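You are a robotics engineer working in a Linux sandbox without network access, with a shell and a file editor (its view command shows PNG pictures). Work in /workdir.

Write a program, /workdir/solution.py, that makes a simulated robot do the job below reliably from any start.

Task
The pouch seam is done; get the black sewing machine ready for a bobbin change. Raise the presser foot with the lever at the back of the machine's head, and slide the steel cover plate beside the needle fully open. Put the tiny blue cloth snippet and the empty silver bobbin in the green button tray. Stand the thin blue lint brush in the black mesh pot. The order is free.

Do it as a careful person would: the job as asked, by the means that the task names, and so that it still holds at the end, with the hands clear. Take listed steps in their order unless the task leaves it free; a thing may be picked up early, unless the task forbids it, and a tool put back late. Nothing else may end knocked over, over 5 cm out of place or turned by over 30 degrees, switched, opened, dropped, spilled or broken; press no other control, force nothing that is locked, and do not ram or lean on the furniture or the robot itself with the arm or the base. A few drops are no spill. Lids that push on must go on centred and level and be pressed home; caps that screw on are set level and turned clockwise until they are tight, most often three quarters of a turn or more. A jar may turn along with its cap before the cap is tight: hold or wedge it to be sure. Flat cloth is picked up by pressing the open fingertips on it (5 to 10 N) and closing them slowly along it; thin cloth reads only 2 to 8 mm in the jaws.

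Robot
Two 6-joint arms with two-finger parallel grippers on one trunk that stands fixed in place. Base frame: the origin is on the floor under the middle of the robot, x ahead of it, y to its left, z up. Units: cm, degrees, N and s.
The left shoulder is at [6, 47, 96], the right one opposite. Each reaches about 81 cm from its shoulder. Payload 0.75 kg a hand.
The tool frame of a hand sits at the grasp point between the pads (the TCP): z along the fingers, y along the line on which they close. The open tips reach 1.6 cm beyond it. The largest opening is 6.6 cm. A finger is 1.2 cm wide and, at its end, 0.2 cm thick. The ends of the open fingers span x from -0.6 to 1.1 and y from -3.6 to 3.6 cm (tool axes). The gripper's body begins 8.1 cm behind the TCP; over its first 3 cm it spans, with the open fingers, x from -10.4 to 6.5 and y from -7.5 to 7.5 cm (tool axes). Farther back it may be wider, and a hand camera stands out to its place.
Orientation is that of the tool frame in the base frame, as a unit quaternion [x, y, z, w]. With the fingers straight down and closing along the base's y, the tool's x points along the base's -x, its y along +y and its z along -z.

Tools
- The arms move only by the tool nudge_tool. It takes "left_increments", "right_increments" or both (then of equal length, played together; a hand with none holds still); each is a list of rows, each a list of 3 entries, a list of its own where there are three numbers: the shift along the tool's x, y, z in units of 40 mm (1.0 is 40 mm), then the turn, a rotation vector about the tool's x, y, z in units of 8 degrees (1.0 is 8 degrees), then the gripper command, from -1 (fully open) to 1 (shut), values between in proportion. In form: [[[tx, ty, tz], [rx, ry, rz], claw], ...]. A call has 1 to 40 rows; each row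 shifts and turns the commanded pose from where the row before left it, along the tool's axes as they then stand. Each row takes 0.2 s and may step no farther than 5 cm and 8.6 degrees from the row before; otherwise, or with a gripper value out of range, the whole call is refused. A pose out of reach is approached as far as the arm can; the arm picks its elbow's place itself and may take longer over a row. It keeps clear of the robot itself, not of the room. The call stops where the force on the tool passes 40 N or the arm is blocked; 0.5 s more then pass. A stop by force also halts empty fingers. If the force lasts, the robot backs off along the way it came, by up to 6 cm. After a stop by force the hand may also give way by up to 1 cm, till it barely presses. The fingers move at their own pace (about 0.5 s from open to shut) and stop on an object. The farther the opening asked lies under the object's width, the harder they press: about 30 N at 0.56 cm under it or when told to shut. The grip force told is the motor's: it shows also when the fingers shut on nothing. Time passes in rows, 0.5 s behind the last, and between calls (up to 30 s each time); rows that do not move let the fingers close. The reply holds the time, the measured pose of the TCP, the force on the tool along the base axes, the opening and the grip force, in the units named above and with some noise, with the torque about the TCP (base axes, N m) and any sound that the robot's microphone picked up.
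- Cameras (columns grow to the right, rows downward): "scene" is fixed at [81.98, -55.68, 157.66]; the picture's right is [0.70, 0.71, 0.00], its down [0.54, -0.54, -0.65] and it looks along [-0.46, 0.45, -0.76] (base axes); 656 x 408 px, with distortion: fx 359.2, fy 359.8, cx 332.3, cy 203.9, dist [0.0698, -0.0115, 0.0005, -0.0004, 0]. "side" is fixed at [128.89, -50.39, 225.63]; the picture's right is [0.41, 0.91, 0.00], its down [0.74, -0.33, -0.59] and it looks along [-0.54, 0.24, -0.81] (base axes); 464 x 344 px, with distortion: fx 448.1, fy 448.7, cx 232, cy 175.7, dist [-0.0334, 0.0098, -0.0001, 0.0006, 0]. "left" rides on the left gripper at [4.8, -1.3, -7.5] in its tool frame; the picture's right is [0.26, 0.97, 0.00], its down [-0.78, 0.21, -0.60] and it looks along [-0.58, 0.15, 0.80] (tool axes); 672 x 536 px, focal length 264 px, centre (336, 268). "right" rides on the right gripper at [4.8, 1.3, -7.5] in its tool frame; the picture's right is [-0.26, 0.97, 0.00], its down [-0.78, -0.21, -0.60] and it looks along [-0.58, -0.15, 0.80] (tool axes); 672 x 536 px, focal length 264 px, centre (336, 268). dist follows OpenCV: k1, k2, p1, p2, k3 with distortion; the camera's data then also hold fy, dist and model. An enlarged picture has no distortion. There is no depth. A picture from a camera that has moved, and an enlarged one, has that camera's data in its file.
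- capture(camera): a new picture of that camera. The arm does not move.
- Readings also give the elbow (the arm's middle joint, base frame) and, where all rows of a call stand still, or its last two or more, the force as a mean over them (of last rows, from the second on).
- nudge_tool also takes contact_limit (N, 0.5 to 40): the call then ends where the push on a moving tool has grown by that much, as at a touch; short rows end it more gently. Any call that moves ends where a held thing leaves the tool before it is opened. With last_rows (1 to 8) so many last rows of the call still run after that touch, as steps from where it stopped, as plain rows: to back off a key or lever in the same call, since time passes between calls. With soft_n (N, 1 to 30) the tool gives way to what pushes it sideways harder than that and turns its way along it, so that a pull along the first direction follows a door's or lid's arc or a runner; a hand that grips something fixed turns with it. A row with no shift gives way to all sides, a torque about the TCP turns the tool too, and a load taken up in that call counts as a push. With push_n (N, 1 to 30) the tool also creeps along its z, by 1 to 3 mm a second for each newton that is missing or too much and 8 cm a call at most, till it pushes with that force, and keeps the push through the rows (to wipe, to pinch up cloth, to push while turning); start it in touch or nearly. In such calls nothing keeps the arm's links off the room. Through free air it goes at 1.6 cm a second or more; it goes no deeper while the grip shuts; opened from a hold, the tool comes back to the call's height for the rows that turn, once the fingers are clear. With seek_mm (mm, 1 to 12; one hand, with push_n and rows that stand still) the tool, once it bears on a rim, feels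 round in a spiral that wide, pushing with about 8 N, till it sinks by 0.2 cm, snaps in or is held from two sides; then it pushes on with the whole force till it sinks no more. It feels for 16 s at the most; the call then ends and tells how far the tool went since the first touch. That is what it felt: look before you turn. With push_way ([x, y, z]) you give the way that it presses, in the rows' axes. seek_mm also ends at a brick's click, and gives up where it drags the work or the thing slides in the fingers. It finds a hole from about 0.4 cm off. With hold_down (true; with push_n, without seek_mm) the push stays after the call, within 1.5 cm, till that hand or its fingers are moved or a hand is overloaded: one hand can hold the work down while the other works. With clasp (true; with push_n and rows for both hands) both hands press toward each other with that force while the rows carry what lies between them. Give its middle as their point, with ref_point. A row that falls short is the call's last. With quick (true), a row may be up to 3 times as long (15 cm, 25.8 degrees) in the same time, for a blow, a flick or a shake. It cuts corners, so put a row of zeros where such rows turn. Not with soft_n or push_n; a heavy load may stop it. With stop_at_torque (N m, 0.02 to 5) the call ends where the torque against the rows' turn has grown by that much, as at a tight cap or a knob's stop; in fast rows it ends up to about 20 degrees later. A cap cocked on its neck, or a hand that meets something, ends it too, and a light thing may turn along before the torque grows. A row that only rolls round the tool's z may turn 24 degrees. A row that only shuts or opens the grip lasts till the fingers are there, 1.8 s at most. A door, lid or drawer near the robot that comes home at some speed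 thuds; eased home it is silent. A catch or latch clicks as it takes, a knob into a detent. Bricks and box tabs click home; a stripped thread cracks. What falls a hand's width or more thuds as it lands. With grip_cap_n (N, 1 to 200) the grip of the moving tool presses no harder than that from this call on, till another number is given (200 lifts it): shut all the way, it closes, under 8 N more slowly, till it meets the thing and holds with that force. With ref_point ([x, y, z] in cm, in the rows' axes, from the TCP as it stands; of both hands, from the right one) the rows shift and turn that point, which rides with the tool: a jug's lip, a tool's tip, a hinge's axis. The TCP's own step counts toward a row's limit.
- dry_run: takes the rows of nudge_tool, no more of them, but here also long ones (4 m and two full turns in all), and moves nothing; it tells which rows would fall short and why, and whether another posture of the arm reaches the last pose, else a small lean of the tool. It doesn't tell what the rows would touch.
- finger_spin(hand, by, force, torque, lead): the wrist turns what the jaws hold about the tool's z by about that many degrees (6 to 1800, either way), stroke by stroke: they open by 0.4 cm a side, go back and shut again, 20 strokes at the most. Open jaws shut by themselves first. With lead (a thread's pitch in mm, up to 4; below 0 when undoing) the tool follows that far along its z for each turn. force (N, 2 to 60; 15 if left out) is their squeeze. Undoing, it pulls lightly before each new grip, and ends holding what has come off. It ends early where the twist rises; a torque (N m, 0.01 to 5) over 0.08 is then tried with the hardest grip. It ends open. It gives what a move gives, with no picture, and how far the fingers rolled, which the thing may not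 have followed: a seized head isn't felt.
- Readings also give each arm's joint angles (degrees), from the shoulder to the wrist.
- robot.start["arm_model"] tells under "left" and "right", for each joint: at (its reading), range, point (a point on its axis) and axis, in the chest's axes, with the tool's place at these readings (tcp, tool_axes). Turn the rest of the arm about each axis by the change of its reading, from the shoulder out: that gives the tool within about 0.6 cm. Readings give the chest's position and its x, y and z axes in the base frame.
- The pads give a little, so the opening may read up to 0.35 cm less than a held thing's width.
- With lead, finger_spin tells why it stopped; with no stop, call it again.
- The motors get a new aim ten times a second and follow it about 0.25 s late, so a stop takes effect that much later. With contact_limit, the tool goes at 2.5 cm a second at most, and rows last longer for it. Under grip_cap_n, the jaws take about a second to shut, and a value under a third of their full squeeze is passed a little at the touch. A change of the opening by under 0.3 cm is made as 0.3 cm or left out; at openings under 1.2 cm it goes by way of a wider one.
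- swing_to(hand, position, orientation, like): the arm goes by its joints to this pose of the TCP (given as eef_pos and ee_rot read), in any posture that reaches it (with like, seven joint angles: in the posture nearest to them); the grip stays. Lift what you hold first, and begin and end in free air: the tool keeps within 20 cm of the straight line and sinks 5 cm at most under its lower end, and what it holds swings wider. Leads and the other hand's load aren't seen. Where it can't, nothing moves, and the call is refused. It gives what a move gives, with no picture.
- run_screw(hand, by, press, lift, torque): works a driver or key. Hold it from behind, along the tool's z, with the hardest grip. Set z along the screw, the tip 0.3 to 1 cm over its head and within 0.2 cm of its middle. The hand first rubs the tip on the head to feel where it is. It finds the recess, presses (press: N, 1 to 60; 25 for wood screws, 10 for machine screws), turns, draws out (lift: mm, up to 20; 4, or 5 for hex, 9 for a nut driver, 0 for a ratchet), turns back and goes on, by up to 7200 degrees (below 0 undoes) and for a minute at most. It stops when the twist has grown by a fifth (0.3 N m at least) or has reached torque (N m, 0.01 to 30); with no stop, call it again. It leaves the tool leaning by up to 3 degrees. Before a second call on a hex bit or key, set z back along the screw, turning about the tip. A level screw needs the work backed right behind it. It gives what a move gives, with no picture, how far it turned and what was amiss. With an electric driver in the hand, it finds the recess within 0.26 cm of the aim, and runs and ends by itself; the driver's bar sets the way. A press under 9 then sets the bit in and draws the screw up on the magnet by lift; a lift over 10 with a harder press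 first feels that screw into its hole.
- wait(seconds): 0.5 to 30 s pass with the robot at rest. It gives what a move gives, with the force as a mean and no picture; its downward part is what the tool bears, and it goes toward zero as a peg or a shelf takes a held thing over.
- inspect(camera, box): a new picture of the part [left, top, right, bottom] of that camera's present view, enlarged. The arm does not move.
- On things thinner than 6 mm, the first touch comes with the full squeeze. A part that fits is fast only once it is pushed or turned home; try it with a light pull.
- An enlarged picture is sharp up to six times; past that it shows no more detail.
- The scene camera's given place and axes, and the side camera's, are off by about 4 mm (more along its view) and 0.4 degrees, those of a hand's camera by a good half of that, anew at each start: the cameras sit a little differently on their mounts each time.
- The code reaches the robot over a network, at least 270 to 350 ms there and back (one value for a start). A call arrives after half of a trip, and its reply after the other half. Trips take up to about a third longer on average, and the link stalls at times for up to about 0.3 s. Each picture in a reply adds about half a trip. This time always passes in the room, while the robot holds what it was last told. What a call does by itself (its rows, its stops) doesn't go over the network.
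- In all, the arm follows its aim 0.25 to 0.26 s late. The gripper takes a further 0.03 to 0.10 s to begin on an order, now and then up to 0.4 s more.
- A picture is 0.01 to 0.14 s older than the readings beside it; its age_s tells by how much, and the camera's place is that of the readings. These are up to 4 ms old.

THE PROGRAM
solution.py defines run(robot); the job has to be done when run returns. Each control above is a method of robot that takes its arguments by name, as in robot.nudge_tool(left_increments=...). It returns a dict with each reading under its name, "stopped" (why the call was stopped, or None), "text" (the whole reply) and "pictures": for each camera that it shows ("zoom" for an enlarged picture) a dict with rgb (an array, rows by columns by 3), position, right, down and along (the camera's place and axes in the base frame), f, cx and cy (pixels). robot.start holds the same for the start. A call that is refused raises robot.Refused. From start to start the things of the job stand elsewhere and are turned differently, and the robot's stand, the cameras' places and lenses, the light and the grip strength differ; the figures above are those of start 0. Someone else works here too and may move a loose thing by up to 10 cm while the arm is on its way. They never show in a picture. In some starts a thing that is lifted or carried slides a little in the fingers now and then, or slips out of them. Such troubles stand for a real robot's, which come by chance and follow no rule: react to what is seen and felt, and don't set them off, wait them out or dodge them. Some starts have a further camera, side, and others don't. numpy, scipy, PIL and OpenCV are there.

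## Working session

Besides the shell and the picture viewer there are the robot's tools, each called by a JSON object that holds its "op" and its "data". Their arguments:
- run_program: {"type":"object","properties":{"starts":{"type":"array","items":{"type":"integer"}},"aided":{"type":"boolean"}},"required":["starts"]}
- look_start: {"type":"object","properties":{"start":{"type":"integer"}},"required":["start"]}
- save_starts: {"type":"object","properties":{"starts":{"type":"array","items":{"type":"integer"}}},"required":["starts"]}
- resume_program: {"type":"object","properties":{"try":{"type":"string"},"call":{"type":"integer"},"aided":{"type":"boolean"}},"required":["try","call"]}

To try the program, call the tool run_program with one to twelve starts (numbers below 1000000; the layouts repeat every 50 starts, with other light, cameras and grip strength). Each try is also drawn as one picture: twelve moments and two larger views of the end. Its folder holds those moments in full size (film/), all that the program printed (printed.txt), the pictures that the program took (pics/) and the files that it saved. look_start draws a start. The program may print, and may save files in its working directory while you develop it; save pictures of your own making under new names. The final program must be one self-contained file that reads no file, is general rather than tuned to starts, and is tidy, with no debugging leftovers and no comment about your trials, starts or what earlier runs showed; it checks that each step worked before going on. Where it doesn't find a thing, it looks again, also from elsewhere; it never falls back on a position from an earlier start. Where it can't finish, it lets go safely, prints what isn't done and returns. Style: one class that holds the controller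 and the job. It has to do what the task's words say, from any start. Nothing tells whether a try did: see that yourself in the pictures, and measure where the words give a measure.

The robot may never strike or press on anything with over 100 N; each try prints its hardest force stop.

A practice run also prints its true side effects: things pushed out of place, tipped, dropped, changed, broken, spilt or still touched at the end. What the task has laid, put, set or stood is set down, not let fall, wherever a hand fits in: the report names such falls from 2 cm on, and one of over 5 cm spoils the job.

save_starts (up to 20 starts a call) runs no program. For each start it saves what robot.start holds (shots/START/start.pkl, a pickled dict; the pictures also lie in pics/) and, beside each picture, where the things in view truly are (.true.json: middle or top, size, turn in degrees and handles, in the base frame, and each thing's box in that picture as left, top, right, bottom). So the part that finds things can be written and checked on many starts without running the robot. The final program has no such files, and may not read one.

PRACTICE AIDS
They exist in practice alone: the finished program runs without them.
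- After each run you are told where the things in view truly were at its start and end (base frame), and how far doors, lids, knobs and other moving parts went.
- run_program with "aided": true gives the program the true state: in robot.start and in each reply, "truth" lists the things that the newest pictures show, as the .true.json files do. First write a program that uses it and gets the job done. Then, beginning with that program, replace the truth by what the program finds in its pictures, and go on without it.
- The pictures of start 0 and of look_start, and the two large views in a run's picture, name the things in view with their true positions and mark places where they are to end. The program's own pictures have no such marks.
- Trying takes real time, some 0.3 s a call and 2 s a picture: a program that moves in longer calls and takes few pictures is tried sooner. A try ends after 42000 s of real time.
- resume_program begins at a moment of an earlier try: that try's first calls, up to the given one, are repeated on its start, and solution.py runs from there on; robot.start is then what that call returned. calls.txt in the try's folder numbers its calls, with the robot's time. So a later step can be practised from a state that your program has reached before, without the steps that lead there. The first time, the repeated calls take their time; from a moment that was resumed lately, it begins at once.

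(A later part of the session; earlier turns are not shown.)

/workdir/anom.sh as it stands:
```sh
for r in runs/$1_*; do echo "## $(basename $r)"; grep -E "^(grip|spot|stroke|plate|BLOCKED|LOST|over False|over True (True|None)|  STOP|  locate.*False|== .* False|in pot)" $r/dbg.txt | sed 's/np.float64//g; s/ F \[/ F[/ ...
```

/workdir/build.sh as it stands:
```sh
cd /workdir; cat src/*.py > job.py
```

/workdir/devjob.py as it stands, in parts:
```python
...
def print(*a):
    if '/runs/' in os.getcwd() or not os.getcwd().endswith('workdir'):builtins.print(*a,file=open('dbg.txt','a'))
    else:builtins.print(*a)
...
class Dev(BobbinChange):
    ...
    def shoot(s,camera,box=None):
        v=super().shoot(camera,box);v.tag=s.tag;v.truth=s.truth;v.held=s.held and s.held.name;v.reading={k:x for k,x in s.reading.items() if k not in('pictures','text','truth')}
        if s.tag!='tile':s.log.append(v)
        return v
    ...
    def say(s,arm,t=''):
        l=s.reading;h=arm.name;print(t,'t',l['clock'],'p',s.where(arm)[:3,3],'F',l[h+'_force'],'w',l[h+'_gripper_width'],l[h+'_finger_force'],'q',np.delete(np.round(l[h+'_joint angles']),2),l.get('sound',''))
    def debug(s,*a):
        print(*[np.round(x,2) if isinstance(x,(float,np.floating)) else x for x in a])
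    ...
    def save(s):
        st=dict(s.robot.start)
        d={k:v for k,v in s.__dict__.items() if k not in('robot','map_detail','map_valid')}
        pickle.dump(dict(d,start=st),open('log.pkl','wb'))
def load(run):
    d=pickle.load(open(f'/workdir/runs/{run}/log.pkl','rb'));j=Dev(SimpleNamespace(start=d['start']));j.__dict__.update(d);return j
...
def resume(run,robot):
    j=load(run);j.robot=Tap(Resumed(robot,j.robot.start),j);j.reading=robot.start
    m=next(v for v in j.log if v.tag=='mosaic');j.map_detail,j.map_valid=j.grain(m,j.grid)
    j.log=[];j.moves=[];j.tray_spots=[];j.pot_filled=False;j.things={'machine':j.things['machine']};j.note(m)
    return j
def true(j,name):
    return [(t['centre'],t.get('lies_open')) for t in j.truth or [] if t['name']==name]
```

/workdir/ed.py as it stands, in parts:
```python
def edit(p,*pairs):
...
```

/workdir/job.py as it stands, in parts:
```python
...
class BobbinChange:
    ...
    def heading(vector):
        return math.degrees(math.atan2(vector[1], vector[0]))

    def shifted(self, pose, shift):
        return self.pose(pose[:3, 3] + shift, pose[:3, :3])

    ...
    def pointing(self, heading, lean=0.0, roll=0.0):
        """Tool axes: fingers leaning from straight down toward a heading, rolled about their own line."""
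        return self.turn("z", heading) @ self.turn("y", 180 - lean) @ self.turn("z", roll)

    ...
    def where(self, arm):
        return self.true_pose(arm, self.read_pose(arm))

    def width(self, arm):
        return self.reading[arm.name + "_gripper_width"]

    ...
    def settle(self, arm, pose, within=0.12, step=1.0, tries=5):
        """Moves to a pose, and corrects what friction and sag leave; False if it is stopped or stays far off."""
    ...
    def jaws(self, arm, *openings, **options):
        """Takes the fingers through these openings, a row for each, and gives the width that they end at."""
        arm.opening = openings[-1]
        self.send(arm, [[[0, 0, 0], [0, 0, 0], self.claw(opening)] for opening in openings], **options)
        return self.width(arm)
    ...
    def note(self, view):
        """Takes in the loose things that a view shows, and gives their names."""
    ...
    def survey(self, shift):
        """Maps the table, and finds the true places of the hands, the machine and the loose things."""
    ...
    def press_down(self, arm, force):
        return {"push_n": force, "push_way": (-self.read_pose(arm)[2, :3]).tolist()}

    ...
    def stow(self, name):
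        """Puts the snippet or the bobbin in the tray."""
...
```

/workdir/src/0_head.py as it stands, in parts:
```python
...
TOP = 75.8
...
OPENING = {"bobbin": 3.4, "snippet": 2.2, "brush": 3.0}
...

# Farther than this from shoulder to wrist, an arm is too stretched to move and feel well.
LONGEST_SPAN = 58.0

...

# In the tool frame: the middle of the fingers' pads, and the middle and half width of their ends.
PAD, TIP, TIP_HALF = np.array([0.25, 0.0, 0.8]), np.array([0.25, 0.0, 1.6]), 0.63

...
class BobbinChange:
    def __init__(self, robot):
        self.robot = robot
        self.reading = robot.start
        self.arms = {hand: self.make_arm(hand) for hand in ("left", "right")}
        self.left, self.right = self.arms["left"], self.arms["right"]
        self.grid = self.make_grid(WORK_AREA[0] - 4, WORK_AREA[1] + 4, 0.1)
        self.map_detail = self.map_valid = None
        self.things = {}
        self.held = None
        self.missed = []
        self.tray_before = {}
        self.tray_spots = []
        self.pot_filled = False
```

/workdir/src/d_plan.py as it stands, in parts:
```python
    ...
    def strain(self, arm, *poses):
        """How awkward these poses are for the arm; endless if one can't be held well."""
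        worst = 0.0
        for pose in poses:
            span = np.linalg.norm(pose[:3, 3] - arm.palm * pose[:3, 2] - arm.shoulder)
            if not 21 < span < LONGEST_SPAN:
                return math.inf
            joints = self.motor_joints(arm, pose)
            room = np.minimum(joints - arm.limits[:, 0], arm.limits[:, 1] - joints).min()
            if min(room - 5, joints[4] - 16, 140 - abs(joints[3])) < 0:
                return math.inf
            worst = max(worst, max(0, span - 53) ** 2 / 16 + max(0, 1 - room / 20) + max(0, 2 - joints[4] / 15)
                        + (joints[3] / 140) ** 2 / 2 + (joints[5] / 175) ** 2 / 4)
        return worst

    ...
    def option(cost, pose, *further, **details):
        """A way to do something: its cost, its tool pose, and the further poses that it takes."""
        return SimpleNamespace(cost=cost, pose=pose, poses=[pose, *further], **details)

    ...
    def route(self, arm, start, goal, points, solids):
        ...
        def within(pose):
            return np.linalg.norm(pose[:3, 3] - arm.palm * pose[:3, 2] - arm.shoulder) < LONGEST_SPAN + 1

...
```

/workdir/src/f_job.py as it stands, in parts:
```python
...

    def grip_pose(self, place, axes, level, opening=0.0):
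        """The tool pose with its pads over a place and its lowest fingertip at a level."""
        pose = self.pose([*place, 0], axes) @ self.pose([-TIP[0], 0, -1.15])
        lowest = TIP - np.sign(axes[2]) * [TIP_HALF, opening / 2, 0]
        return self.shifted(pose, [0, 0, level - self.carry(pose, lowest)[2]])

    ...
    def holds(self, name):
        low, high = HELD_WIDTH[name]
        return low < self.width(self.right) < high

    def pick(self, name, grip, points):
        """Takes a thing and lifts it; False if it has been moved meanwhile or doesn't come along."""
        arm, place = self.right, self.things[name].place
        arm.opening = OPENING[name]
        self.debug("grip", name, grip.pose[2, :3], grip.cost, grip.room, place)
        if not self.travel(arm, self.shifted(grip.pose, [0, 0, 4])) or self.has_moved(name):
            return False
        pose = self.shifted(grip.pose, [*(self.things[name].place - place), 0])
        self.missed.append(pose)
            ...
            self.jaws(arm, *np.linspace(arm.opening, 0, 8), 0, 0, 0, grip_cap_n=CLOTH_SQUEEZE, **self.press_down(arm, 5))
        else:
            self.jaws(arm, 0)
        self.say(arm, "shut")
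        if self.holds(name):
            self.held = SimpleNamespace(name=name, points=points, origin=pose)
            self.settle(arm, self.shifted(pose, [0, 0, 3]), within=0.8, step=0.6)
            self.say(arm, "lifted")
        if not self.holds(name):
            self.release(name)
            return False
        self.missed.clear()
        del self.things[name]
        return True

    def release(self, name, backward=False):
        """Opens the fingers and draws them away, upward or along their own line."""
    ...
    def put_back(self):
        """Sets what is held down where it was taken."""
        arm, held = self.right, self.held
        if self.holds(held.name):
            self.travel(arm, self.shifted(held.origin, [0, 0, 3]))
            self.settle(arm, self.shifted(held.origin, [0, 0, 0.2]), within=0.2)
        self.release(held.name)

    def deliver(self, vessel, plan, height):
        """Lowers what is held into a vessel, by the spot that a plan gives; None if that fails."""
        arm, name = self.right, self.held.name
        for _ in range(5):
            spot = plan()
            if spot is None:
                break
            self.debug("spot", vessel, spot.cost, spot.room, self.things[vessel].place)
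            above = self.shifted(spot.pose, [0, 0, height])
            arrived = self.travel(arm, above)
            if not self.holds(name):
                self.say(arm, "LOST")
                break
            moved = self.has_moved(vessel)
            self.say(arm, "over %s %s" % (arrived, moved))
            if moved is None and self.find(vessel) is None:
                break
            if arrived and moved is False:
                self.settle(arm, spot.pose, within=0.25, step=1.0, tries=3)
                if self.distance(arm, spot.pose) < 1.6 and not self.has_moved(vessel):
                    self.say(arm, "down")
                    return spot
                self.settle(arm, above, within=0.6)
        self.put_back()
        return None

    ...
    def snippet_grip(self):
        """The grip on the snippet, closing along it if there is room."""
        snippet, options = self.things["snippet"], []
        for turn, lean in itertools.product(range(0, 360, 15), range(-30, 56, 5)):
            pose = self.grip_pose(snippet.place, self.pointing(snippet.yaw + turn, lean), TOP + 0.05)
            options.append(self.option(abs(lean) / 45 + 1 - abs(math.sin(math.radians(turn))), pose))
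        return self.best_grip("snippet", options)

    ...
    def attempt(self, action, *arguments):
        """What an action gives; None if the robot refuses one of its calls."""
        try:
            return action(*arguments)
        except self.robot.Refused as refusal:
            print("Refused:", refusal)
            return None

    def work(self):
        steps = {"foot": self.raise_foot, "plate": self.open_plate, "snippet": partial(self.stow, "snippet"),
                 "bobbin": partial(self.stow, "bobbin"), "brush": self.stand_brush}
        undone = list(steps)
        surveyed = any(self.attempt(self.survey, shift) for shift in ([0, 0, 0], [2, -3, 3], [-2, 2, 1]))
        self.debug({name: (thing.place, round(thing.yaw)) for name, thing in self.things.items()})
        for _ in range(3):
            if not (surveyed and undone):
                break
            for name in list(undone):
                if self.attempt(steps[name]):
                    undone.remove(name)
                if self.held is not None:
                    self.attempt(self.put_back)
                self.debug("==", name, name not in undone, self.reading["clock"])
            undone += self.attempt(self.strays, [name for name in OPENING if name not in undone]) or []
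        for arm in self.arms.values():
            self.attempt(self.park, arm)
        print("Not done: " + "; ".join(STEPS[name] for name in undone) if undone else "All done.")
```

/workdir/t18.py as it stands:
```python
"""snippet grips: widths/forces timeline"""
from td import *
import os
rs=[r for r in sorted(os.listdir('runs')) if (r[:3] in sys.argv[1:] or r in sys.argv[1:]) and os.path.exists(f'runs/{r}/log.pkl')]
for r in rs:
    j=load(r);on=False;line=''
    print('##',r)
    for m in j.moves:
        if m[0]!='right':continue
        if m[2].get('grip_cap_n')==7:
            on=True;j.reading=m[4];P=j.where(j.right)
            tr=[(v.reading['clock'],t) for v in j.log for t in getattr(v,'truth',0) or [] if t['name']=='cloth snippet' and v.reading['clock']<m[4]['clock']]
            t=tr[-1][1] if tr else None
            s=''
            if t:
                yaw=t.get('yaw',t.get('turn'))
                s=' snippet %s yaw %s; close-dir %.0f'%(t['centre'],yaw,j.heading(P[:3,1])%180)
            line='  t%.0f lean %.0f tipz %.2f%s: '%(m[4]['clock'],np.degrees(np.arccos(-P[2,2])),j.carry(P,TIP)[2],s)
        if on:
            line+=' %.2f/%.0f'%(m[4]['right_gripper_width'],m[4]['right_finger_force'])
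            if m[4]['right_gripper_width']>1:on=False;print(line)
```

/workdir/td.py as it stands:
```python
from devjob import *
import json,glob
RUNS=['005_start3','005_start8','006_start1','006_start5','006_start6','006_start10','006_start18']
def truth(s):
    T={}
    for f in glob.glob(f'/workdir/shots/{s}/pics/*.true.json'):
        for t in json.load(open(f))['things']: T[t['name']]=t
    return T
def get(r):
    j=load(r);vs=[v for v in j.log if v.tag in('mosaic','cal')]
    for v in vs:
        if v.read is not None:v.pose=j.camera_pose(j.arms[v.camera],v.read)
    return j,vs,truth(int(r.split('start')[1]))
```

View /workdir/v/hold.png

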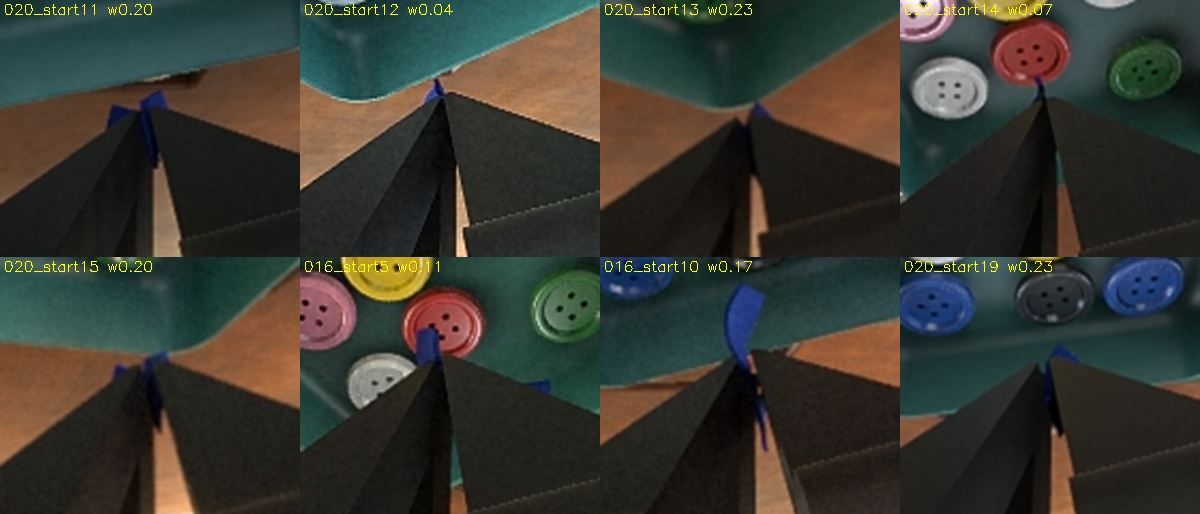

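```bash
cd /workdir; cat ed.py; cat > /tmp/e1.py <<'EOF'
import sys;sys.path.insert(0,'/workdir')
from ed import edit
edit('f_job.py',
('''        """The grip on the snippet, closing along it if there is room."""
        snippet, options = self.things["snippet"], []
        for turn, lean in itertools.product(range(0, 360, 15), range(-30, 56, 5)):
            pose = self.grip_pose(snippet.place, self.pointing(snippet.yaw + turn, lean), TOP + 0.05)
            options.append(self.option(abs(lean) / 45 + 1 - abs(math.sin(math.radians(turn))), pose))
''','''        """The grip on the snippet: closing along it if there is room, with the fingers' lowest corners on it."""
        snippet, options = self.things["snippet"], []
        for turn, lean in itertools.product(range(0, 360, 10), range(-30, 61, 5)):
            axes = self.pointing(snippet.yaw + turn, lean)
            corner = TIP - [np.clip(2 * axes[2, 0], -0.5, 0.5), 0, 0]
            pose = self.grip_pose(snippet.place, axes, TOP + 0.05, point=corner)
            options.append(self.option(abs(lean) / 45 + 6 * abs(math.cos(math.radians(turn))), pose))
'''),
('''    def grip_pose(self, place, axes, level, opening=0.0):
        """The tool pose with its pads over a place and its lowest fingertip at a level."""
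        pose = self.pose([*place, 0], axes) @ self.pose([-TIP[0], 0, -1.15])
''','''    def grip_pose(self, place, axes, level, opening=0.0, point=PINCH):
        """The tool pose with a point of the jaws over a place and its lowest fingertip at a level."""
        pose = self.pose([*place, 0], axes) @ self.pose(-point)
'''),
('''    def pick(self, name, grip, points):''','''    def has_lost(self):
        """Whether what was held is surely gone; thin cloth may still hang in jaws that read as shut."""
        return self.held.name != "snippet" and not self.holds(self.held.name)

    def pick(self, name, grip, points):'''),
('''        if not self.holds(name):
            self.release(name)
            return False
        self.missed.clear()''','''        if self.held is None or self.has_lost():
            self.release(name)
            return False
        self.missed.clear()'''),
('''        if self.holds(held.name):
            self.travel''','''        if not self.has_lost():
            self.travel'''),
('''        arm, name = self.right, self.held.name
        for _ in range(5):''','''        arm = self.right
        for _ in range(5):'''),
('''            if not self.holds(name):
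                self.say(arm, "LOST")''','''            if self.has_lost():
                self.say(arm, "LOST")'''),
('''            undone += self.attempt(self.strays, [name for name in OPENING if name not in undone]) or []
''','''            undone += self.attempt(self.strays, [name for name in OPENING if name not in undone]) or []
            self.longest_span = STRETCHED_SPAN
'''))
edit('0_head.py',
('''# Farther than this from shoulder to wrist, an arm is too stretched to move and feel well.
LONGEST_SPAN = 58.0''','''# From shoulder to wrist: up to where an arm moves and feels well, and how far it may stretch if it must.
EASY_SPAN, STRETCHED_SPAN = 58.0, 59.5'''),
('''# In the tool frame: the middle of the fingers' pads, and the middle and half width of their ends.
PAD, TIP, TIP_HALF = np.array([0.25, 0.0, 0.8]), np.array([0.25, 0.0, 1.6]), 0.63''',
'''# In the tool frame: the middle of the fingers' pads, where they take small things, and the middle and
# half width of their ends.
PAD, PINCH, TIP = (np.array([0.25, 0.0, z]) for z in (0.8, 1.15, 1.6))
TIP_HALF = 0.63'''),
('''        self.pot_filled = False
''','''        self.pot_filled = False
        self.longest_span = EASY_SPAN
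'''))
edit('d_plan.py',('span < LONGEST_SPAN:','span < self.longest_span:'),('< LONGEST_SPAN + 1','< self.longest_span + 1'))
EOF
python /tmp/e1.py; sh build.sh; grep -n LONGEST_SPAN *.py | grep -v '^job'; cat > t20.py <<'EOF'
from td import *
for r in sys.argv[1:]:
    j=load(r);j.things={'machine':j.things['machine']};j.missed=[];j.pot_filled=False;j.tray_before={};j.held=None
    j.note(next(v for v in j.log if v.tag=='mosaic'))
    g=j.snippet_grip();s=j.things['snippet']
    print(r,s.place,'yaw %.0f'%(s.yaw%180),g and ('close %.0f lean %.0f cost %.2f room %.2f'%(j.heading(g.pose[:3,1])%180,np.degrees(np.arccos(-g.pose[2,2])),g.cost,g.room)))
EOF
python t20.py $(ls runs | grep -E '^(016|020)')
```

```text
def edit(p,*pairs):
    p='/workdir/src/'+p;s=open(p).read()
    for a,b in pairs:
        if isinstance(a,tuple):
            i=s.index(a[0]);a=s[i:s.index(a[1],i)] if a[1] else s[i:]
        assert s.count(a)==1,(p,a,s.count(a))
        s=s.replace(a,b)
    open(p,'w').write(s)
t16.py:5:import job;job.LONGEST_SPAN=float(sys.argv[1])
016_start10 [36.88  2.56] yaw 97 close 97 lean 25 cost 0.71 room 3.06
016_start18 [42.75 -1.9 ] yaw 90 close 90 lean 20 cost 0.61 room 2.26
016_start2 [42.11 -7.75] yaw 92 close 92 lean 0 cost 0.05 room 4.05
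016_start4 [36.91 -2.29] yaw 92 close 92 lean 5 cost 0.16 room 2.75
016_start5 [38.5  -2.65] yaw 90 close 90 lean 10 cost 1.38 room 0.83
016_start9 [42.2  -7.65] yaw 90 close 90 lean 0 cost 0.06 room 4.05
020_start11 [38.01 -3.2 ] yaw 92 close 92 lean 5 cost 0.16 room 3.91
020_start12 [42.99 -3.55] yaw 88 close 88 lean 20 cost 0.52 room 3.31
020_start13 [37.95 -3.95] yaw 90 close 90 lean 0 cost 0.08 room 4.05
020_start14 [36.77 -3.  ] yaw 93 close 93 lean 55 cost 3.72 room 0.56
020_start15 [37.17 -3.15] yaw 92 close 92 lean 5 cost 0.13 room 3.91
020_start16 [37.4  1.6] yaw 90 close 90 lean 25 cost 0.81 room 3.06
020_start17 [42.55 -8.1 ] yaw 90 close 90 lean 0 cost 0.05 room 2.64
020_start19 [37.5 -3.4] yaw 90 close 90 lean 0 cost 0.11 room 4.05
020_start7 [37.46 -2.6 ] yaw 92 close 92 lean 5 cost 0.17 room 3.91
```

```bash
cd /workdir
cat > solution.py <<'EOF'
import sys
sys.path.insert(0,'/workdir')
from devjob import *
def run(robot):
    j=Dev(robot)
    try:
        j.survey([0,0,0])
        j.debug('==','snippet',j.stow('snippet'))
    finally:
        j.save()
EOF
```

```text
(no output)
```

{"op": "run_program", "data": {"starts": [14,16,12,60,68,55], "aided": true}}

```text
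start 14: the program ran to its end; ended at 181 s after 75 calls; force stops 0; side effects: none; picture: runs/021_start14/film.png
truly, at the start (base frame, cm): presser foot lever middle [34.9, 20.3, 83.9], turned to -0.0 degrees (shut 0.0, open 80.0); slide plate middle [40.0, 15.6, 75.9], slid to 0.0 (shut 0.0, open 5.2); cloth snippet middle [37.2, -2.9, 76.0], its own corners [[37.8, -3.7, 75.8], [37.5, -1.6, 75.8], [36.7, -1.5, 76.0], [36.8, -4.0, 76.2]], 100% lying open; button tray middle [44.8, 1.0, 77.1], turned 68.0 degrees; empty bobbin middle [58.4, -19.8, 76.4], turned 159.0 degrees; lint brush middle [44.6, -16.5, 76.2], turned -20.0 degrees; pen pot middle [50.4, -27.5, 80.7], turned 99.0 degrees; foot pressure screw middle [38.2, 20.4, 95.6], turned to 0.0 degrees (shut -180.0, open 180.0); thread take-up lever middle [40.0, 18.7, 92.0], slid to -0.0 (shut -3.5, open 1.2); needle bar middle [39.6, 20.1, 86.5], slid to 0.77 (shut -0.3, open 2.9); thread tension dial middle [38.1, 17.8, 86.1], turned to 0.0 degrees (shut -120.0, open 120.0); navy thread spool middle [40.0, 41.8, 96.8], turned 90.0 degrees; presser foot middle [38.4, 20.0, 81.6], slid to -0.0 (shut 0.0, open 1.0); winder spindle middle [41.2, 45.8, 95.0], turned to 0.0 degrees (shut 0.0, open 360.0); bobbin winder lever middle [36.9, 46.2, 95.4], turned to 0.0 degrees (shut 0.0, open 50.0); stitch length lever middle [45.2, 45.6, 82.9], turned to 22.0 degrees (shut 30.0, open -28.0)
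truly, at the end (base frame, cm): presser foot lever middle [34.9, 20.3, 83.9], turned to -0.0 degrees (shut 0.0, open 80.0); slide plate middle [40.0, 15.6, 75.9], slid to 0.0 (shut 0.0, open 5.2); cloth snippet middle [44.2, -1.0, 76.6], its own corners [[44.9, -0.6, 76.8], [43.7, -0.4, 76.2], [42.9, -0.8, 76.3], [45.0, -1.6, 76.2]], 86% lying open; button tray middle [44.8, 1.0, 77.1], turned 68.0 degrees; empty bobbin middle [58.4, -19.8, 76.4], turned 159.0 degrees; lint brush middle [44.6, -16.5, 76.2], turned -20.0 degrees; pen pot middle [50.4, -27.5, 80.7], turned 99.0 degrees; button middle [41.2, -0.6, 76.4], turned -75.0 degrees; button middle [44.0, -2.3, 76.4], turned 173.0 degrees; button middle [42.8, 1.4, 76.4], turned -38.0 degrees; button middle [46.3, -3.0, 76.4], turned 63.0 degrees; button middle [45.1, 0.3, 76.4], turned -149.0 degrees; button middle [47.1, -0.8, 76.4], turned 100.0 degrees; button middle [45.8, 2.3, 76.4], turned -112.0 degrees; button middle [43.6, 4.8, 76.4], turned -1.0 degrees; button middle [48.3, 1.9, 76.4], turned 137.0 degrees
truly, parts that move: presser foot lever turns from 0 (shut) to 80 (open) degrees: -0 at the start, -0 to -0 on the way, -0 at the end; slide plate slides from 0 (shut) to 52 (open) mm: 0 at the start, 0 to 0 on the way, 0 at the end; foot pressure screw turns from -180 (shut) to 180 (open) degrees: 0 at the start, 0 to 0 on the way, 0 at the end; thread take-up lever slides from -35 (shut) to 12 (open) mm: -0 at the start, -0 to -0 on the way, -0 at the end; needle bar slides from -3 (shut) to 29 (open) mm: 7.7 at the start, 7.7 to 7.7 on the way, 7.7 at the end; thread tension dial turns from -120 (shut) to 120 (open) degrees: 0 at the start, 0 to 0 on the way, 0 at the end; presser foot slides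 from 0 (shut) to 10 (open) mm: -0 at the start, -0 to -0 on the way, -0 at the end; winder spindle turns from 0 (shut) to 360 (open) degrees: 0 at the start, 0 to 0 on the way, 0 at the end

start 16: the program ran to its end; ended at 176 s after 75 calls; force stops 0; side effects: none; picture: runs/021_start16/film.png
truly, at the start (base frame, cm): presser foot lever middle [34.9, 25.3, 83.9], turned to -0.0 degrees (shut 0.0, open 80.0); slide plate middle [40.0, 20.6, 75.9], slid to 0.0 (shut 0.0, open 5.2); cloth snippet middle [37.2, 2.1, 76.0], its own corners [[37.8, 1.3, 75.8], [37.5, 3.4, 75.8], [36.7, 3.5, 76.0], [36.8, 1.0, 76.2]], 100% lying open; button tray middle [50.0, 7.3, 77.2], turned -87.0 degrees; empty bobbin middle [56.2, -18.6, 76.4], turned -31.0 degrees; lint brush middle [48.8, -9.7, 76.2], turned -80.0 degrees; pen pot middle [43.1, -27.2, 80.7], turned -161.0 degrees; foot pressure screw middle [38.2, 25.4, 95.6], turned to 0.0 degrees (shut -180.0, open 180.0); thread take-up lever middle [40.0, 23.7, 92.0], slid to -0.0 (shut -3.5, open 1.2); thread tension dial middle [38.1, 22.8, 86.1], turned to 0.0 degrees (shut -120.0, open 120.0); needle bar middle [39.6, 25.1, 86.5], slid to 0.77 (shut -0.3, open 2.9); presser foot middle [38.4, 25.0, 81.6], slid to -0.0 (shut 0.0, open 1.0); button middle [46.9, 10.3, 76.4], turned -92.0 degrees; button middle [47.1, 7.9, 76.4], turned -55.0 degrees; button middle [49.3, 10.4, 76.5], turned 19.0 degrees; button middle [47.2, 5.0, 76.4], turned -18.0 degrees
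truly, at the end (base frame, cm): presser foot lever middle [34.9, 25.3, 83.9], turned to -0.0 degrees (shut 0.0, open 80.0); slide plate middle [40.0, 20.6, 75.9], slid to 0.0 (shut 0.0, open 5.2); cloth snippet middle [49.9, 7.2, 77.0], its own corners [[50.3, 7.4, 77.3], [49.5, 7.9, 76.7], [48.8, 7.4, 76.7], [50.3, 6.5, 76.7]], 77% lying open; button tray middle [50.0, 7.3, 77.2], turned -87.0 degrees; empty bobbin middle [56.2, -18.6, 76.4], turned -31.0 degrees; lint brush middle [48.8, -9.7, 76.2], turned -80.0 degrees; pen pot middle [43.1, -27.2, 80.7], turned -161.0 degrees; button middle [47.2, 5.0, 76.4], turned -18.0 degrees; button middle [49.6, 5.7, 76.5], turned 93.0 degrees; button middle [47.1, 7.9, 76.4], turned -55.0 degrees; button middle [49.5, 8.0, 76.5], turned 56.0 degrees; button middle [52.7, 4.4, 76.5], turned -156.0 degrees; button middle [46.9, 10.3, 76.4], turned -92.0 degrees; button middle [52.0, 7.8, 76.5], turned 167.0 degrees; button middle [49.3, 10.4, 76.5], turned 19.0 degrees; button middle [52.5, 10.3, 76.5], turned 130.0 degrees
truly, parts that move: presser foot lever turns from 0 (shut) to 80 (open) degrees: -0 at the start, -0 to -0 on the way, -0 at the end; slide plate slides from 0 (shut) to 52 (open) mm: 0 at the start, 0 to 0 on the way, 0 at the end; foot pressure screw turns from -180 (shut) to 180 (open) degrees: 0 at the start, 0 to 0 on the way, 0 at the end; thread take-up lever slides from -35 (shut) to 12 (open) mm: -0 at the start, -0 to -0 on the way, -0 at the end; thread tension dial turns from -120 (shut) to 120 (open) degrees: 0 at the start, 0 to 0 on the way, 0 at the end; needle bar slides from -3 (shut) to 29 (open) mm: 7.7 at the start, 7.7 to 7.7 on the way, 7.7 at the end; presser foot slides from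 0 (shut) to 10 (open) mm: -0 at the start, -0 to -0 on the way, -0 at the end; hand crank turns from 0 (shut) to 360 (open) degrees: -0 at the start, -0 to -0 on the way, -0 at the end

start 12: the program ran to its end; ended at 184 s after 85 calls; force stops 0; side effects: none; picture: runs/021_start12/film.png
truly, at the start (base frame, cm): presser foot lever middle [39.9, 20.3, 83.9], turned to -0.0 degrees (shut 0.0, open 80.0); slide plate middle [45.0, 15.6, 75.9], slid to 0.0 (shut 0.0, open 5.2); cloth snippet middle [42.2, -2.9, 76.0], its own corners [[42.8, -3.7, 75.8], [42.5, -1.6, 75.8], [41.7, -1.5, 76.0], [41.8, -4.0, 76.2]], 100% lying open; button tray middle [57.9, 1.3, 77.2], turned 60.0 degrees; empty bobbin middle [53.7, -9.1, 76.4], turned 174.0 degrees; lint brush middle [39.4, -20.7, 76.2], turned 64.0 degrees; pen pot middle [60.8, -29.1, 80.7], turned 81.0 degrees; foot pressure screw middle [43.2, 20.4, 95.6], turned to 0.0 degrees (shut -180.0, open 180.0); thread take-up lever middle [45.0, 18.7, 92.0], slid to -0.0 (shut -3.5, open 1.2); thread tension dial middle [43.1, 17.8, 86.1], turned to 0.0 degrees (shut -120.0, open 120.0); needle bar middle [44.6, 20.1, 86.5], slid to 0.77 (shut -0.3, open 2.9); presser foot middle [43.4, 20.0, 81.6], slid to -0.0 (shut 0.0, open 1.0); navy thread spool middle [45.0, 41.8, 96.8], turned 90.0 degrees; bobbin winder lever middle [41.9, 46.2, 95.4], turned to 0.0 degrees (shut 0.0, open 50.0); winder spindle middle [46.2, 45.8, 95.0], turned to 0.0 degrees (shut 0.0, open 360.0); button middle [54.1, 0.2, 76.4], turned -83.0 degrees
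truly, at the end (base frame, cm): presser foot lever middle [39.9, 20.3, 83.9], turned to -0.0 degrees (shut 0.0, open 80.0); slide plate middle [45.0, 15.6, 75.9], slid to 0.0 (shut 0.0, open 5.2); cloth snippet middle [58.1, 1.8, 76.8], its own corners [[58.3, 2.2, 76.7], [57.6, 2.3, 76.6], [57.2, 1.6, 76.5], [58.9, 1.3, 76.7]], 83% lying open; button tray middle [57.9, 1.3, 77.2], turned 60.0 degrees; empty bobbin middle [53.7, -9.1, 76.4], turned 174.0 degrees; lint brush middle [39.4, -20.7, 76.2], turned 64.0 degrees; pen pot middle [60.8, -29.1, 80.7], turned 81.0 degrees; button middle [54.1, 0.2, 76.4], turned -83.0 degrees; button middle [56.8, -1.7, 76.4], turned 166.0 degrees; button middle [58.8, -2.9, 76.4], turned 55.0 degrees; button middle [55.9, 2.0, 76.4], turned -46.0 degrees; button middle [57.9, 0.4, 76.4], turned -157.0 degrees; button middle [60.0, -0.8, 76.4], turned 92.0 degrees; button middle [59.1, 2.4, 76.5], turned -120.0 degrees; button middle [57.2, 5.2, 76.5], turned -9.0 degrees; button middle [61.5, 1.7, 76.5], turned 129.0 degrees
truly, parts that move: presser foot lever turns from 0 (shut) to 80 (open) degrees: -0 at the start, -0 to -0 on the way, -0 at the end; slide plate slides from 0 (shut) to 52 (open) mm: 0 at the start, 0 to 0 on the way, 0 at the end; foot pressure screw turns from -180 (shut) to 180 (open) degrees: 0 at the start, 0 to 0 on the way, 0 at the end; thread take-up lever slides from -35 (shut) to 12 (open) mm: -0 at the start, -0 to -0 on the way, -0 at the end; thread tension dial turns from -120 (shut) to 120 (open) degrees: 0 at the start, 0 to 0 on the way, 0 at the end; needle bar slides from -3 (shut) to 29 (open) mm: 7.7 at the start, 7.7 to 7.7 on the way, 7.7 at the end; presser foot slides from 0 (shut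) to 10 (open) mm: -0 at the start, -0 to -0 on the way, -0 at the end; bobbin winder lever turns from 0 (shut) to 50 (open) degrees: 0 at the start, 0 to 0 on the way, 0 at the end

start 60: the program ran to its end; ended at 184 s after 80 calls; force stops 0; side effects: none; picture: runs/021_start60/film.png
truly, at the start (base frame, cm): presser foot lever middle [34.9, 25.3, 83.9], turned to -0.0 degrees (shut 0.0, open 80.0); slide plate middle [40.0, 20.6, 75.9], slid to 0.0 (shut 0.0, open 5.2); cloth snippet middle [37.2, 2.1, 76.0], its own corners [[37.8, 1.3, 75.8], [37.5, 3.4, 75.8], [36.7, 3.5, 76.0], [36.8, 1.0, 76.2]], 100% lying open; button tray middle [49.4, 6.8, 77.1], turned -149.0 degrees; empty bobbin middle [51.2, -4.1, 76.4], turned 168.0 degrees; lint brush middle [36.3, -16.6, 76.2], turned -103.0 degrees; pen pot middle [48.2, -27.8, 80.7], turned -47.0 degrees; foot pressure screw middle [38.2, 25.4, 95.6], turned to 0.0 degrees (shut -180.0, open 180.0); thread take-up lever middle [40.0, 23.7, 92.0], slid to -0.0 (shut -3.5, open 1.2); thread tension dial middle [38.1, 22.8, 86.1], turned to 0.0 degrees (shut -120.0, open 120.0); needle bar middle [39.6, 25.1, 86.5], slid to 0.77 (shut -0.3, open 2.9); presser foot middle [38.4, 25.0, 81.6], slid to -0.0 (shut 0.0, open 1.0); navy thread spool middle [40.0, 46.8, 96.8], turned 90.0 degrees; bobbin winder lever middle [36.9, 51.2, 95.4], turned to 0.0 degrees (shut 0.0, open 50.0); winder spindle middle [41.2, 50.8, 95.0], turned to 0.0 degrees (shut 0.0, open 360.0); button middle [46.1, 8.2, 76.4], turned -80.0 degrees
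truly, at the end (base frame, cm): presser foot lever middle [34.9, 25.3, 83.9], turned to -0.0 degrees (shut 0.0, open 80.0); slide plate middle [40.0, 20.6, 75.9], slid to 0.0 (shut 0.0, open 5.2); cloth snippet middle [49.6, 7.4, 77.0], its own corners [[50.3, 7.6, 76.7], [49.6, 6.7, 76.9], [49.4, 7.4, 77.4], [49.6, 8.4, 77.1]], 81% lying open; button tray middle [49.4, 6.8, 77.1], turned -149.0 degrees; empty bobbin middle [51.2, -4.1, 76.4], turned 168.0 degrees; lint brush middle [36.3, -16.6, 76.2], turned -103.0 degrees; pen pot middle [49.7, -19.1, 80.7], turned -47.0 degrees; button middle [48.1, 3.1, 76.4], turned 142.0 degrees; button middle [47.8, 6.4, 76.4], turned 31.0 degrees; button middle [50.8, 5.0, 76.4], turned 105.0 degrees; button middle [46.1, 8.2, 76.4], turned -80.0 degrees; button middle [49.7, 7.6, 76.4], turned -7.0 degrees; button middle [48.6, 9.6, 76.4], turned -117.0 degrees; button middle [53.2, 6.0, 76.5], turned 68.0 degrees; button middle [51.8, 8.9, 76.5], turned -43.0 degrees; button middle [50.6, 10.9, 76.5], turned -154.0 degrees
truly, parts that move: presser foot lever turns from 0 (shut) to 80 (open) degrees: -0 at the start, -0 to -0 on the way, -0 at the end; slide plate slides from 0 (shut) to 52 (open) mm: 0 at the start, 0 to 0 on the way, 0 at the end; foot pressure screw turns from -180 (shut) to 180 (open) degrees: 0 at the start, 0 to 0 on the way, 0 at the end; thread take-up lever slides from -35 (shut) to 12 (open) mm: -0 at the start, -0 to -0 on the way, -0 at the end; thread tension dial turns from -120 (shut) to 120 (open) degrees: 0 at the start, 0 to 0 on the way, 0 at the end; needle bar slides from -3 (shut) to 29 (open) mm: 7.7 at the start, 7.7 to 7.7 on the way, 7.7 at the end; presser foot slides from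 0 (shut) to 10 (open) mm: -0 at the start, -0 to -0 on the way, -0 at the end; bobbin winder lever turns from 0 (shut) to 50 (open) degrees: 0 at the start, 0 to 0 on the way, 0 at the end

start 68: the program ran to its end; ended at 185 s after 84 calls; force stops 0; side effects: none; picture: runs/021_start68/film.png
truly, at the start (base frame, cm): presser foot lever middle [39.9, 20.3, 83.9], turned to -0.0 degrees (shut 0.0, open 80.0); slide plate middle [45.0, 15.6, 75.9], slid to 0.0 (shut 0.0, open 5.2); cloth snippet middle [42.2, -2.9, 76.0], its own corners [[42.8, -3.7, 75.8], [42.5, -1.6, 75.8], [41.7, -1.5, 76.0], [41.8, -4.0, 76.2]], 100% lying open; button tray middle [61.4, -7.9, 77.1], turned -19.0 degrees; empty bobbin middle [59.2, -16.8, 76.4], turned -17.0 degrees; lint brush middle [37.3, -11.7, 76.2], turned 36.0 degrees; pen pot middle [56.7, -25.7, 80.7], turned -79.0 degrees; foot pressure screw middle [43.2, 20.4, 95.6], turned to 0.0 degrees (shut -180.0, open 180.0); thread take-up lever middle [45.0, 18.7, 92.0], slid to -0.0 (shut -3.5, open 1.2); thread tension dial middle [43.1, 17.8, 86.1], turned to 0.0 degrees (shut -120.0, open 120.0); needle bar middle [44.6, 20.1, 86.5], slid to 0.77 (shut -0.3, open 2.9); presser foot middle [43.4, 20.0, 81.6], slid to -0.0 (shut 0.0, open 1.0); navy thread spool middle [45.0, 41.8, 96.8], turned 90.0 degrees; bobbin winder lever middle [41.9, 46.2, 95.4], turned to 0.0 degrees (shut 0.0, open 50.0); winder spindle middle [46.2, 45.8, 95.0], turned to 0.0 degrees (shut 0.0, open 360.0); pink bobbin middle [39.0, -28.4, 76.4], turned 90.0 degrees
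truly, at the end (base frame, cm): presser foot lever middle [39.9, 20.3, 83.9], turned to -0.0 degrees (shut 0.0, open 80.0); slide plate middle [45.0, 15.6, 75.9], slid to 0.0 (shut 0.0, open 5.2); cloth snippet middle [61.5, -7.5, 77.0], its own corners [[62.1, -7.4, 77.2], [61.3, -6.7, 76.6], [60.6, -7.1, 76.6], [61.6, -8.4, 76.8]], 79% lying open; button tray middle [61.4, -7.9, 77.1], turned -19.0 degrees; empty bobbin middle [59.2, -16.8, 76.4], turned -17.0 degrees; lint brush middle [37.3, -11.7, 76.2], turned 36.0 degrees; pen pot middle [52.8, -31.2, 80.7], turned -79.0 degrees; button middle [57.4, -9.6, 76.4], turned -24.0 degrees; button middle [59.8, -10.3, 76.4], turned 13.0 degrees; button middle [58.2, -7.4, 76.4], turned 87.0 degrees; button middle [60.6, -8.1, 76.4], turned 124.0 degrees; button middle [62.5, -11.3, 76.4], turned 50.0 degrees; button middle [62.7, -8.8, 76.4], turned 161.0 degrees; button middle [59.6, -4.4, 76.4], turned -162.0 degrees; button middle [61.7, -5.8, 76.4], turned -125.0 degrees; table leaf middle [47.9, -15.1, 74.9], turned to -0.0 degrees (shut 0.0, open 119.0)
truly, parts that move: presser foot lever turns from 0 (shut) to 80 (open) degrees: -0 at the start, -0 to -0 on the way, -0 at the end; slide plate slides from 0 (shut) to 52 (open) mm: 0 at the start, 0 to 0 on the way, 0 at the end; foot pressure screw turns from -180 (shut) to 180 (open) degrees: 0 at the start, 0 to 0 on the way, 0 at the end; thread take-up lever slides from -35 (shut) to 12 (open) mm: -0 at the start, -0 to -0 on the way, -0 at the end; thread tension dial turns from -120 (shut) to 120 (open) degrees: 0 at the start, 0 to 0 on the way, 0 at the end; needle bar slides from -3 (shut) to 29 (open) mm: 7.7 at the start, 7.7 to 7.7 on the way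, 7.7 at the end; presser foot slides from 0 (shut) to 10 (open) mm: -0 at the start, -0 to -0 on the way, -0 at the end; bobbin winder lever turns from 0 (shut) to 50 (open) degrees: 0 at the start, 0 to 0 on the way, 0 at the end

start 55: the program ran to its end; ended at 173 s after 76 calls; force stops 0; side effects: none; picture: runs/021_start55/film.png
truly, at the start (base frame, cm): presser foot lever middle [34.9, 20.3, 83.9], turned to -0.0 degrees (shut 0.0, open 80.0); slide plate middle [40.0, 15.6, 75.9], slid to 0.0 (shut 0.0, open 5.2); cloth snippet middle [37.2, -2.9, 76.0], its own corners [[37.8, -3.7, 75.8], [37.5, -1.6, 75.8], [36.7, -1.5, 76.0], [36.8, -4.0, 76.2]], 100% lying open; button tray middle [55.2, -17.2, 77.1], turned 71.0 degrees; empty bobbin middle [46.1, -27.4, 76.4], turned 42.0 degrees; lint brush middle [34.4, -11.3, 76.2], turned -95.0 degrees; pen pot middle [55.2, -30.2, 80.7], turned -75.0 degrees; foot pressure screw middle [38.2, 20.4, 95.6], turned to 0.0 degrees (shut -180.0, open 180.0); thread take-up lever middle [40.0, 18.7, 92.0], slid to -0.0 (shut -3.5, open 1.2); thread tension dial middle [38.1, 17.8, 86.1], turned to 0.0 degrees (shut -120.0, open 120.0); needle bar middle [39.6, 20.1, 86.5], slid to 0.77 (shut -0.3, open 2.9); presser foot middle [38.4, 20.0, 81.6], slid to -0.0 (shut 0.0, open 1.0); navy thread spool middle [40.0, 41.8, 96.8], turned 90.0 degrees; bobbin winder lever middle [36.9, 46.2, 95.4], turned to 0.0 degrees (shut 0.0, open 50.0); winder spindle middle [41.2, 45.8, 95.0], turned to 0.0 degrees (shut 0.0, open 360.0); table leaf middle [42.9, -15.1, 74.9], turned to -0.0 degrees (shut 0.0, open 119.0)
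truly, at the end (base frame, cm): presser foot lever middle [34.9, 20.3, 83.9], turned to -0.0 degrees (shut 0.0, open 80.0); slide plate middle [40.0, 15.6, 75.9], slid to 0.0 (shut 0.0, open 5.2); cloth snippet middle [54.6, -17.9, 76.8], its own corners [[55.5, -17.7, 76.6], [54.2, -18.3, 76.6], [53.4, -18.1, 76.5], [55.1, -18.3, 77.4]], 90% lying open; button tray middle [55.2, -17.2, 77.1], turned 71.0 degrees; empty bobbin middle [46.1, -27.4, 76.4], turned 42.0 degrees; lint brush middle [34.4, -11.3, 76.2], turned -95.0 degrees; pen pot middle [55.2, -30.2, 80.7], turned -75.0 degrees; button middle [51.8, -19.1, 76.4], turned -72.0 degrees; button middle [53.1, -16.9, 76.4], turned -35.0 degrees; button middle [54.7, -20.4, 76.4], turned 177.0 degrees; button middle [55.6, -18.1, 76.4], turned -145.0 degrees; button middle [56.1, -15.9, 76.4], turned -109.0 degrees; button middle [57.7, -18.8, 76.4], turned 103.0 degrees; button middle [57.0, -21.1, 76.4], turned 66.0 degrees; button middle [53.8, -13.5, 76.4], turned 2.0 degrees; button middle [58.6, -16.1, 76.4], turned 140.0 degrees
truly, parts that move: presser foot lever turns from 0 (shut) to 80 (open) degrees: -0 at the start, -0 to -0 on the way, -0 at the end; slide plate slides from 0 (shut) to 52 (open) mm: 0 at the start, 0 to 0 on the way, 0 at the end; foot pressure screw turns from -180 (shut) to 180 (open) degrees: 0 at the start, 0 to 0 on the way, 0 at the end; thread take-up lever slides from -35 (shut) to 12 (open) mm: -0 at the start, -0 to -0 on the way, -0 at the end; thread tension dial turns from -120 (shut) to 120 (open) degrees: 0 at the start, 0 to 0 on the way, 0 at the end; needle bar slides from -3 (shut) to 29 (open) mm: 7.7 at the start, 7.7 to 7.7 on the way, 7.7 at the end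; presser foot slides from 0 (shut) to 10 (open) mm: -0 at the start, -0 to -0 on the way, -0 at the end; bobbin winder lever turns from 0 (shut) to 50 (open) degrees: 0 at the start, 0 to 0 on the way, 0 at the end
```

```bash
cd /workdir; python t18.py 021; python t13.py 021 | grep -E "^0|tip"; sh anom.sh 021
```

```text
## 021_start12
  t154 lean 20 tipz 76.25 snippet [42.2, -2.9, 76.0] yaw None; close-dir 93:  0.04/30 0.04/31 0.04/30 0.04/30 0.00/29 0.00/29 0.00/30 0.00/29 0.00/29 1.29/0
## 021_start14
  t152 lean 56 tipz 76.57 snippet [37.2, -2.9, 76.0] yaw None; close-dir 95:  0.22/8 0.22/8 0.22/8 0.22/8 0.18/8 0.18/8 0.18/8 0.22/3 1.26/0
## 021_start16
  t149 lean 26 tipz 76.04 snippet [37.2, 2.1, 76.0] yaw None; close-dir 92:  0.20/9 0.20/9 0.20/9 0.20/9 0.20/10 0.20/9 0.20/9 0.23/5 1.33/0
## 021_start55
  t147 lean 10 tipz 75.99 snippet [37.2, -2.9, 76.0] yaw None; close-dir 94:  0.21/9 0.21/9 0.21/8 0.21/8 0.21/8 0.21/8 0.21/8 0.21/4 1.29/0
## 021_start60
  t151 lean 26 tipz 76.30 snippet [37.2, 2.1, 76.0] yaw None; close-dir 92:  0.16/20 0.16/20 0.16/19 0.16/19 0.16/20 0.16/19 0.16/19 0.16/19 0.16/19 0.16/20 1.30/0
## 021_start68
  t150 lean 21 tipz 76.27 snippet [42.2, -2.9, 76.0] yaw None; close-dir 93:  0.16/21 0.16/21 0.16/21 0.16/21 0.16/21 0.16/20 0.16/21 0.16/20 0.16/21 0.16/21 0.16/20 0.16/21 1.35/0
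021_start12
021_start14
021_start16
021_start55
021_start60
021_start68
## 021_start12
grip snippet [-0.34  0.   -0.94] 0.49 3.31 [42.98 -3.5 ]|spot tray 5.0 1.25 [58.62  0.63]|
## 021_start14
grip snippet [-0.82  0.   -0.57] 4.06 0.49 [36.79 -2.98]|spot tray 1.45 1.46 [44.23  0.85]|
## 021_start16
grip snippet [-0.42  0.   -0.91] 0.76 3.06 [37.34  1.65]|spot tray 4.63 0.99 [49.91  6.74]|
## 021_start55
grip snippet [-0.17  0.   -0.98] 1.26 0.86 [36.79 -3.75]|spot tray 1.13 1.33 [ 54.57 -18.04]|
## 021_start60
grip snippet [ 0.42  0.   -0.91] 0.85 2.47 [37.74  2.4 ]|spot tray 3.75 1.13 [49.73  7.16]|over True True t 162.0 p [49.34  7.02 83.21] F[3.1, 6.8, 5.6] w 0.16 19.8|spot tray 3.69 1.14 [49.92  6.93]|
## 021_start68
grip snippet [-0.34  0.   -0.94] 0.52 2.26 [42.74 -2.4 ]|spot tray 4.05 1.28 [61.91 -7.28]|over True True t 160.4 p [61.75 -7.7  83.39] F[-24.4, -14.5, 2.5] w 0.16 20.5|spot tray 3.97 1.28 [61.79 -7.42]|
```

```bash
cd /workdir; grep -E "^(at|press|shut)" runs/021_start12/dbg.txt | cut -c1-120; awk '$2>140 && $2<158' runs/021_start12/calls.txt; cat > solution.py <<'EOF'
import sys
sys.path.insert(0,'/workdir')
from devjob import *
def run(robot):
    j=resume('021_start12',robot);arm=j.right;arm.opening=2.2
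    try:
        j.say(arm,'begin');pose=j.where(arm)
        j.jaws(arm,*[arm.opening]*5,**j.press_down(arm,5));j.say(arm,'press')
        j.jaws(arm,*np.linspace(arm.opening,0.05,8),0.05,0.05,0.05,**j.press_down(arm,5));j.say(arm,'shut')
        j.settle(arm,j.shifted(pose,[0,0,3]),within=0.8,step=0.6);j.say(arm,'lifted')
        j.shoot('right');j.debug(true(j,'cloth snippet'))
        j.settle(arm,j.shifted(pose,[5,0,6]),within=0.8,step=2);j.say(arm,'moved')
        j.shoot('right');j.debug(true(j,'cloth snippet'))
        j.settle(arm,j.shifted(pose,[0,0,0.4]),within=0.3,step=2);j.say(arm,'down')
        for o in (0.35,0.7,1.1,1.8):
            j.jaws(arm,o,o,o);j.say(arm,'open %s'%o)
        j.settle(arm,j.shifted(pose,[0,0,4]),within=0.8)
        j.shoot('right');j.debug(true(j,'cloth snippet'))
        for o in (0.3,2,0.15,2,0.1,2,0.05,2,0.02,2,0.0):
            j.jaws(arm,o,o,o,o);j.debug('empty',o,j.width(arm),j.reading['right_finger_force'])
    finally:
        j.save()
EOF
```

```text
at [43.11 -3.54 77.65] t 148.4 p [43.15 -3.61 77.84] F [-2.7, -6.1, 7.0] w 2.24 0.0 q [ 56.  49.  69. -20.  51.  62.] 
press t 150.2 p [43.16 -3.53 77.82] F [-6.7, -11.3, 11.0] w 2.24 0.0 q [ 56.  50.  69. -20.  51.  62.] 
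shut t 153.9 p [43.09 -3.35 77.83] F [-4.0, -8.1, 9.4] w 0.04 29.9 q [ 56.  50.  69. -20.  51.  62.] 
58 141.8 s nudge_tool
59 142.8 s nudge_tool
60 143.9 s nudge_tool
61 145.0 s nudge_tool
62 146.2 s nudge_tool
63 147.3 s nudge_tool
64 148.4 s nudge_tool
65 150.2 s nudge_tool
66 153.9 s nudge_tool
67 155.8 s nudge_tool
68 157.4 s nudge_tool
```

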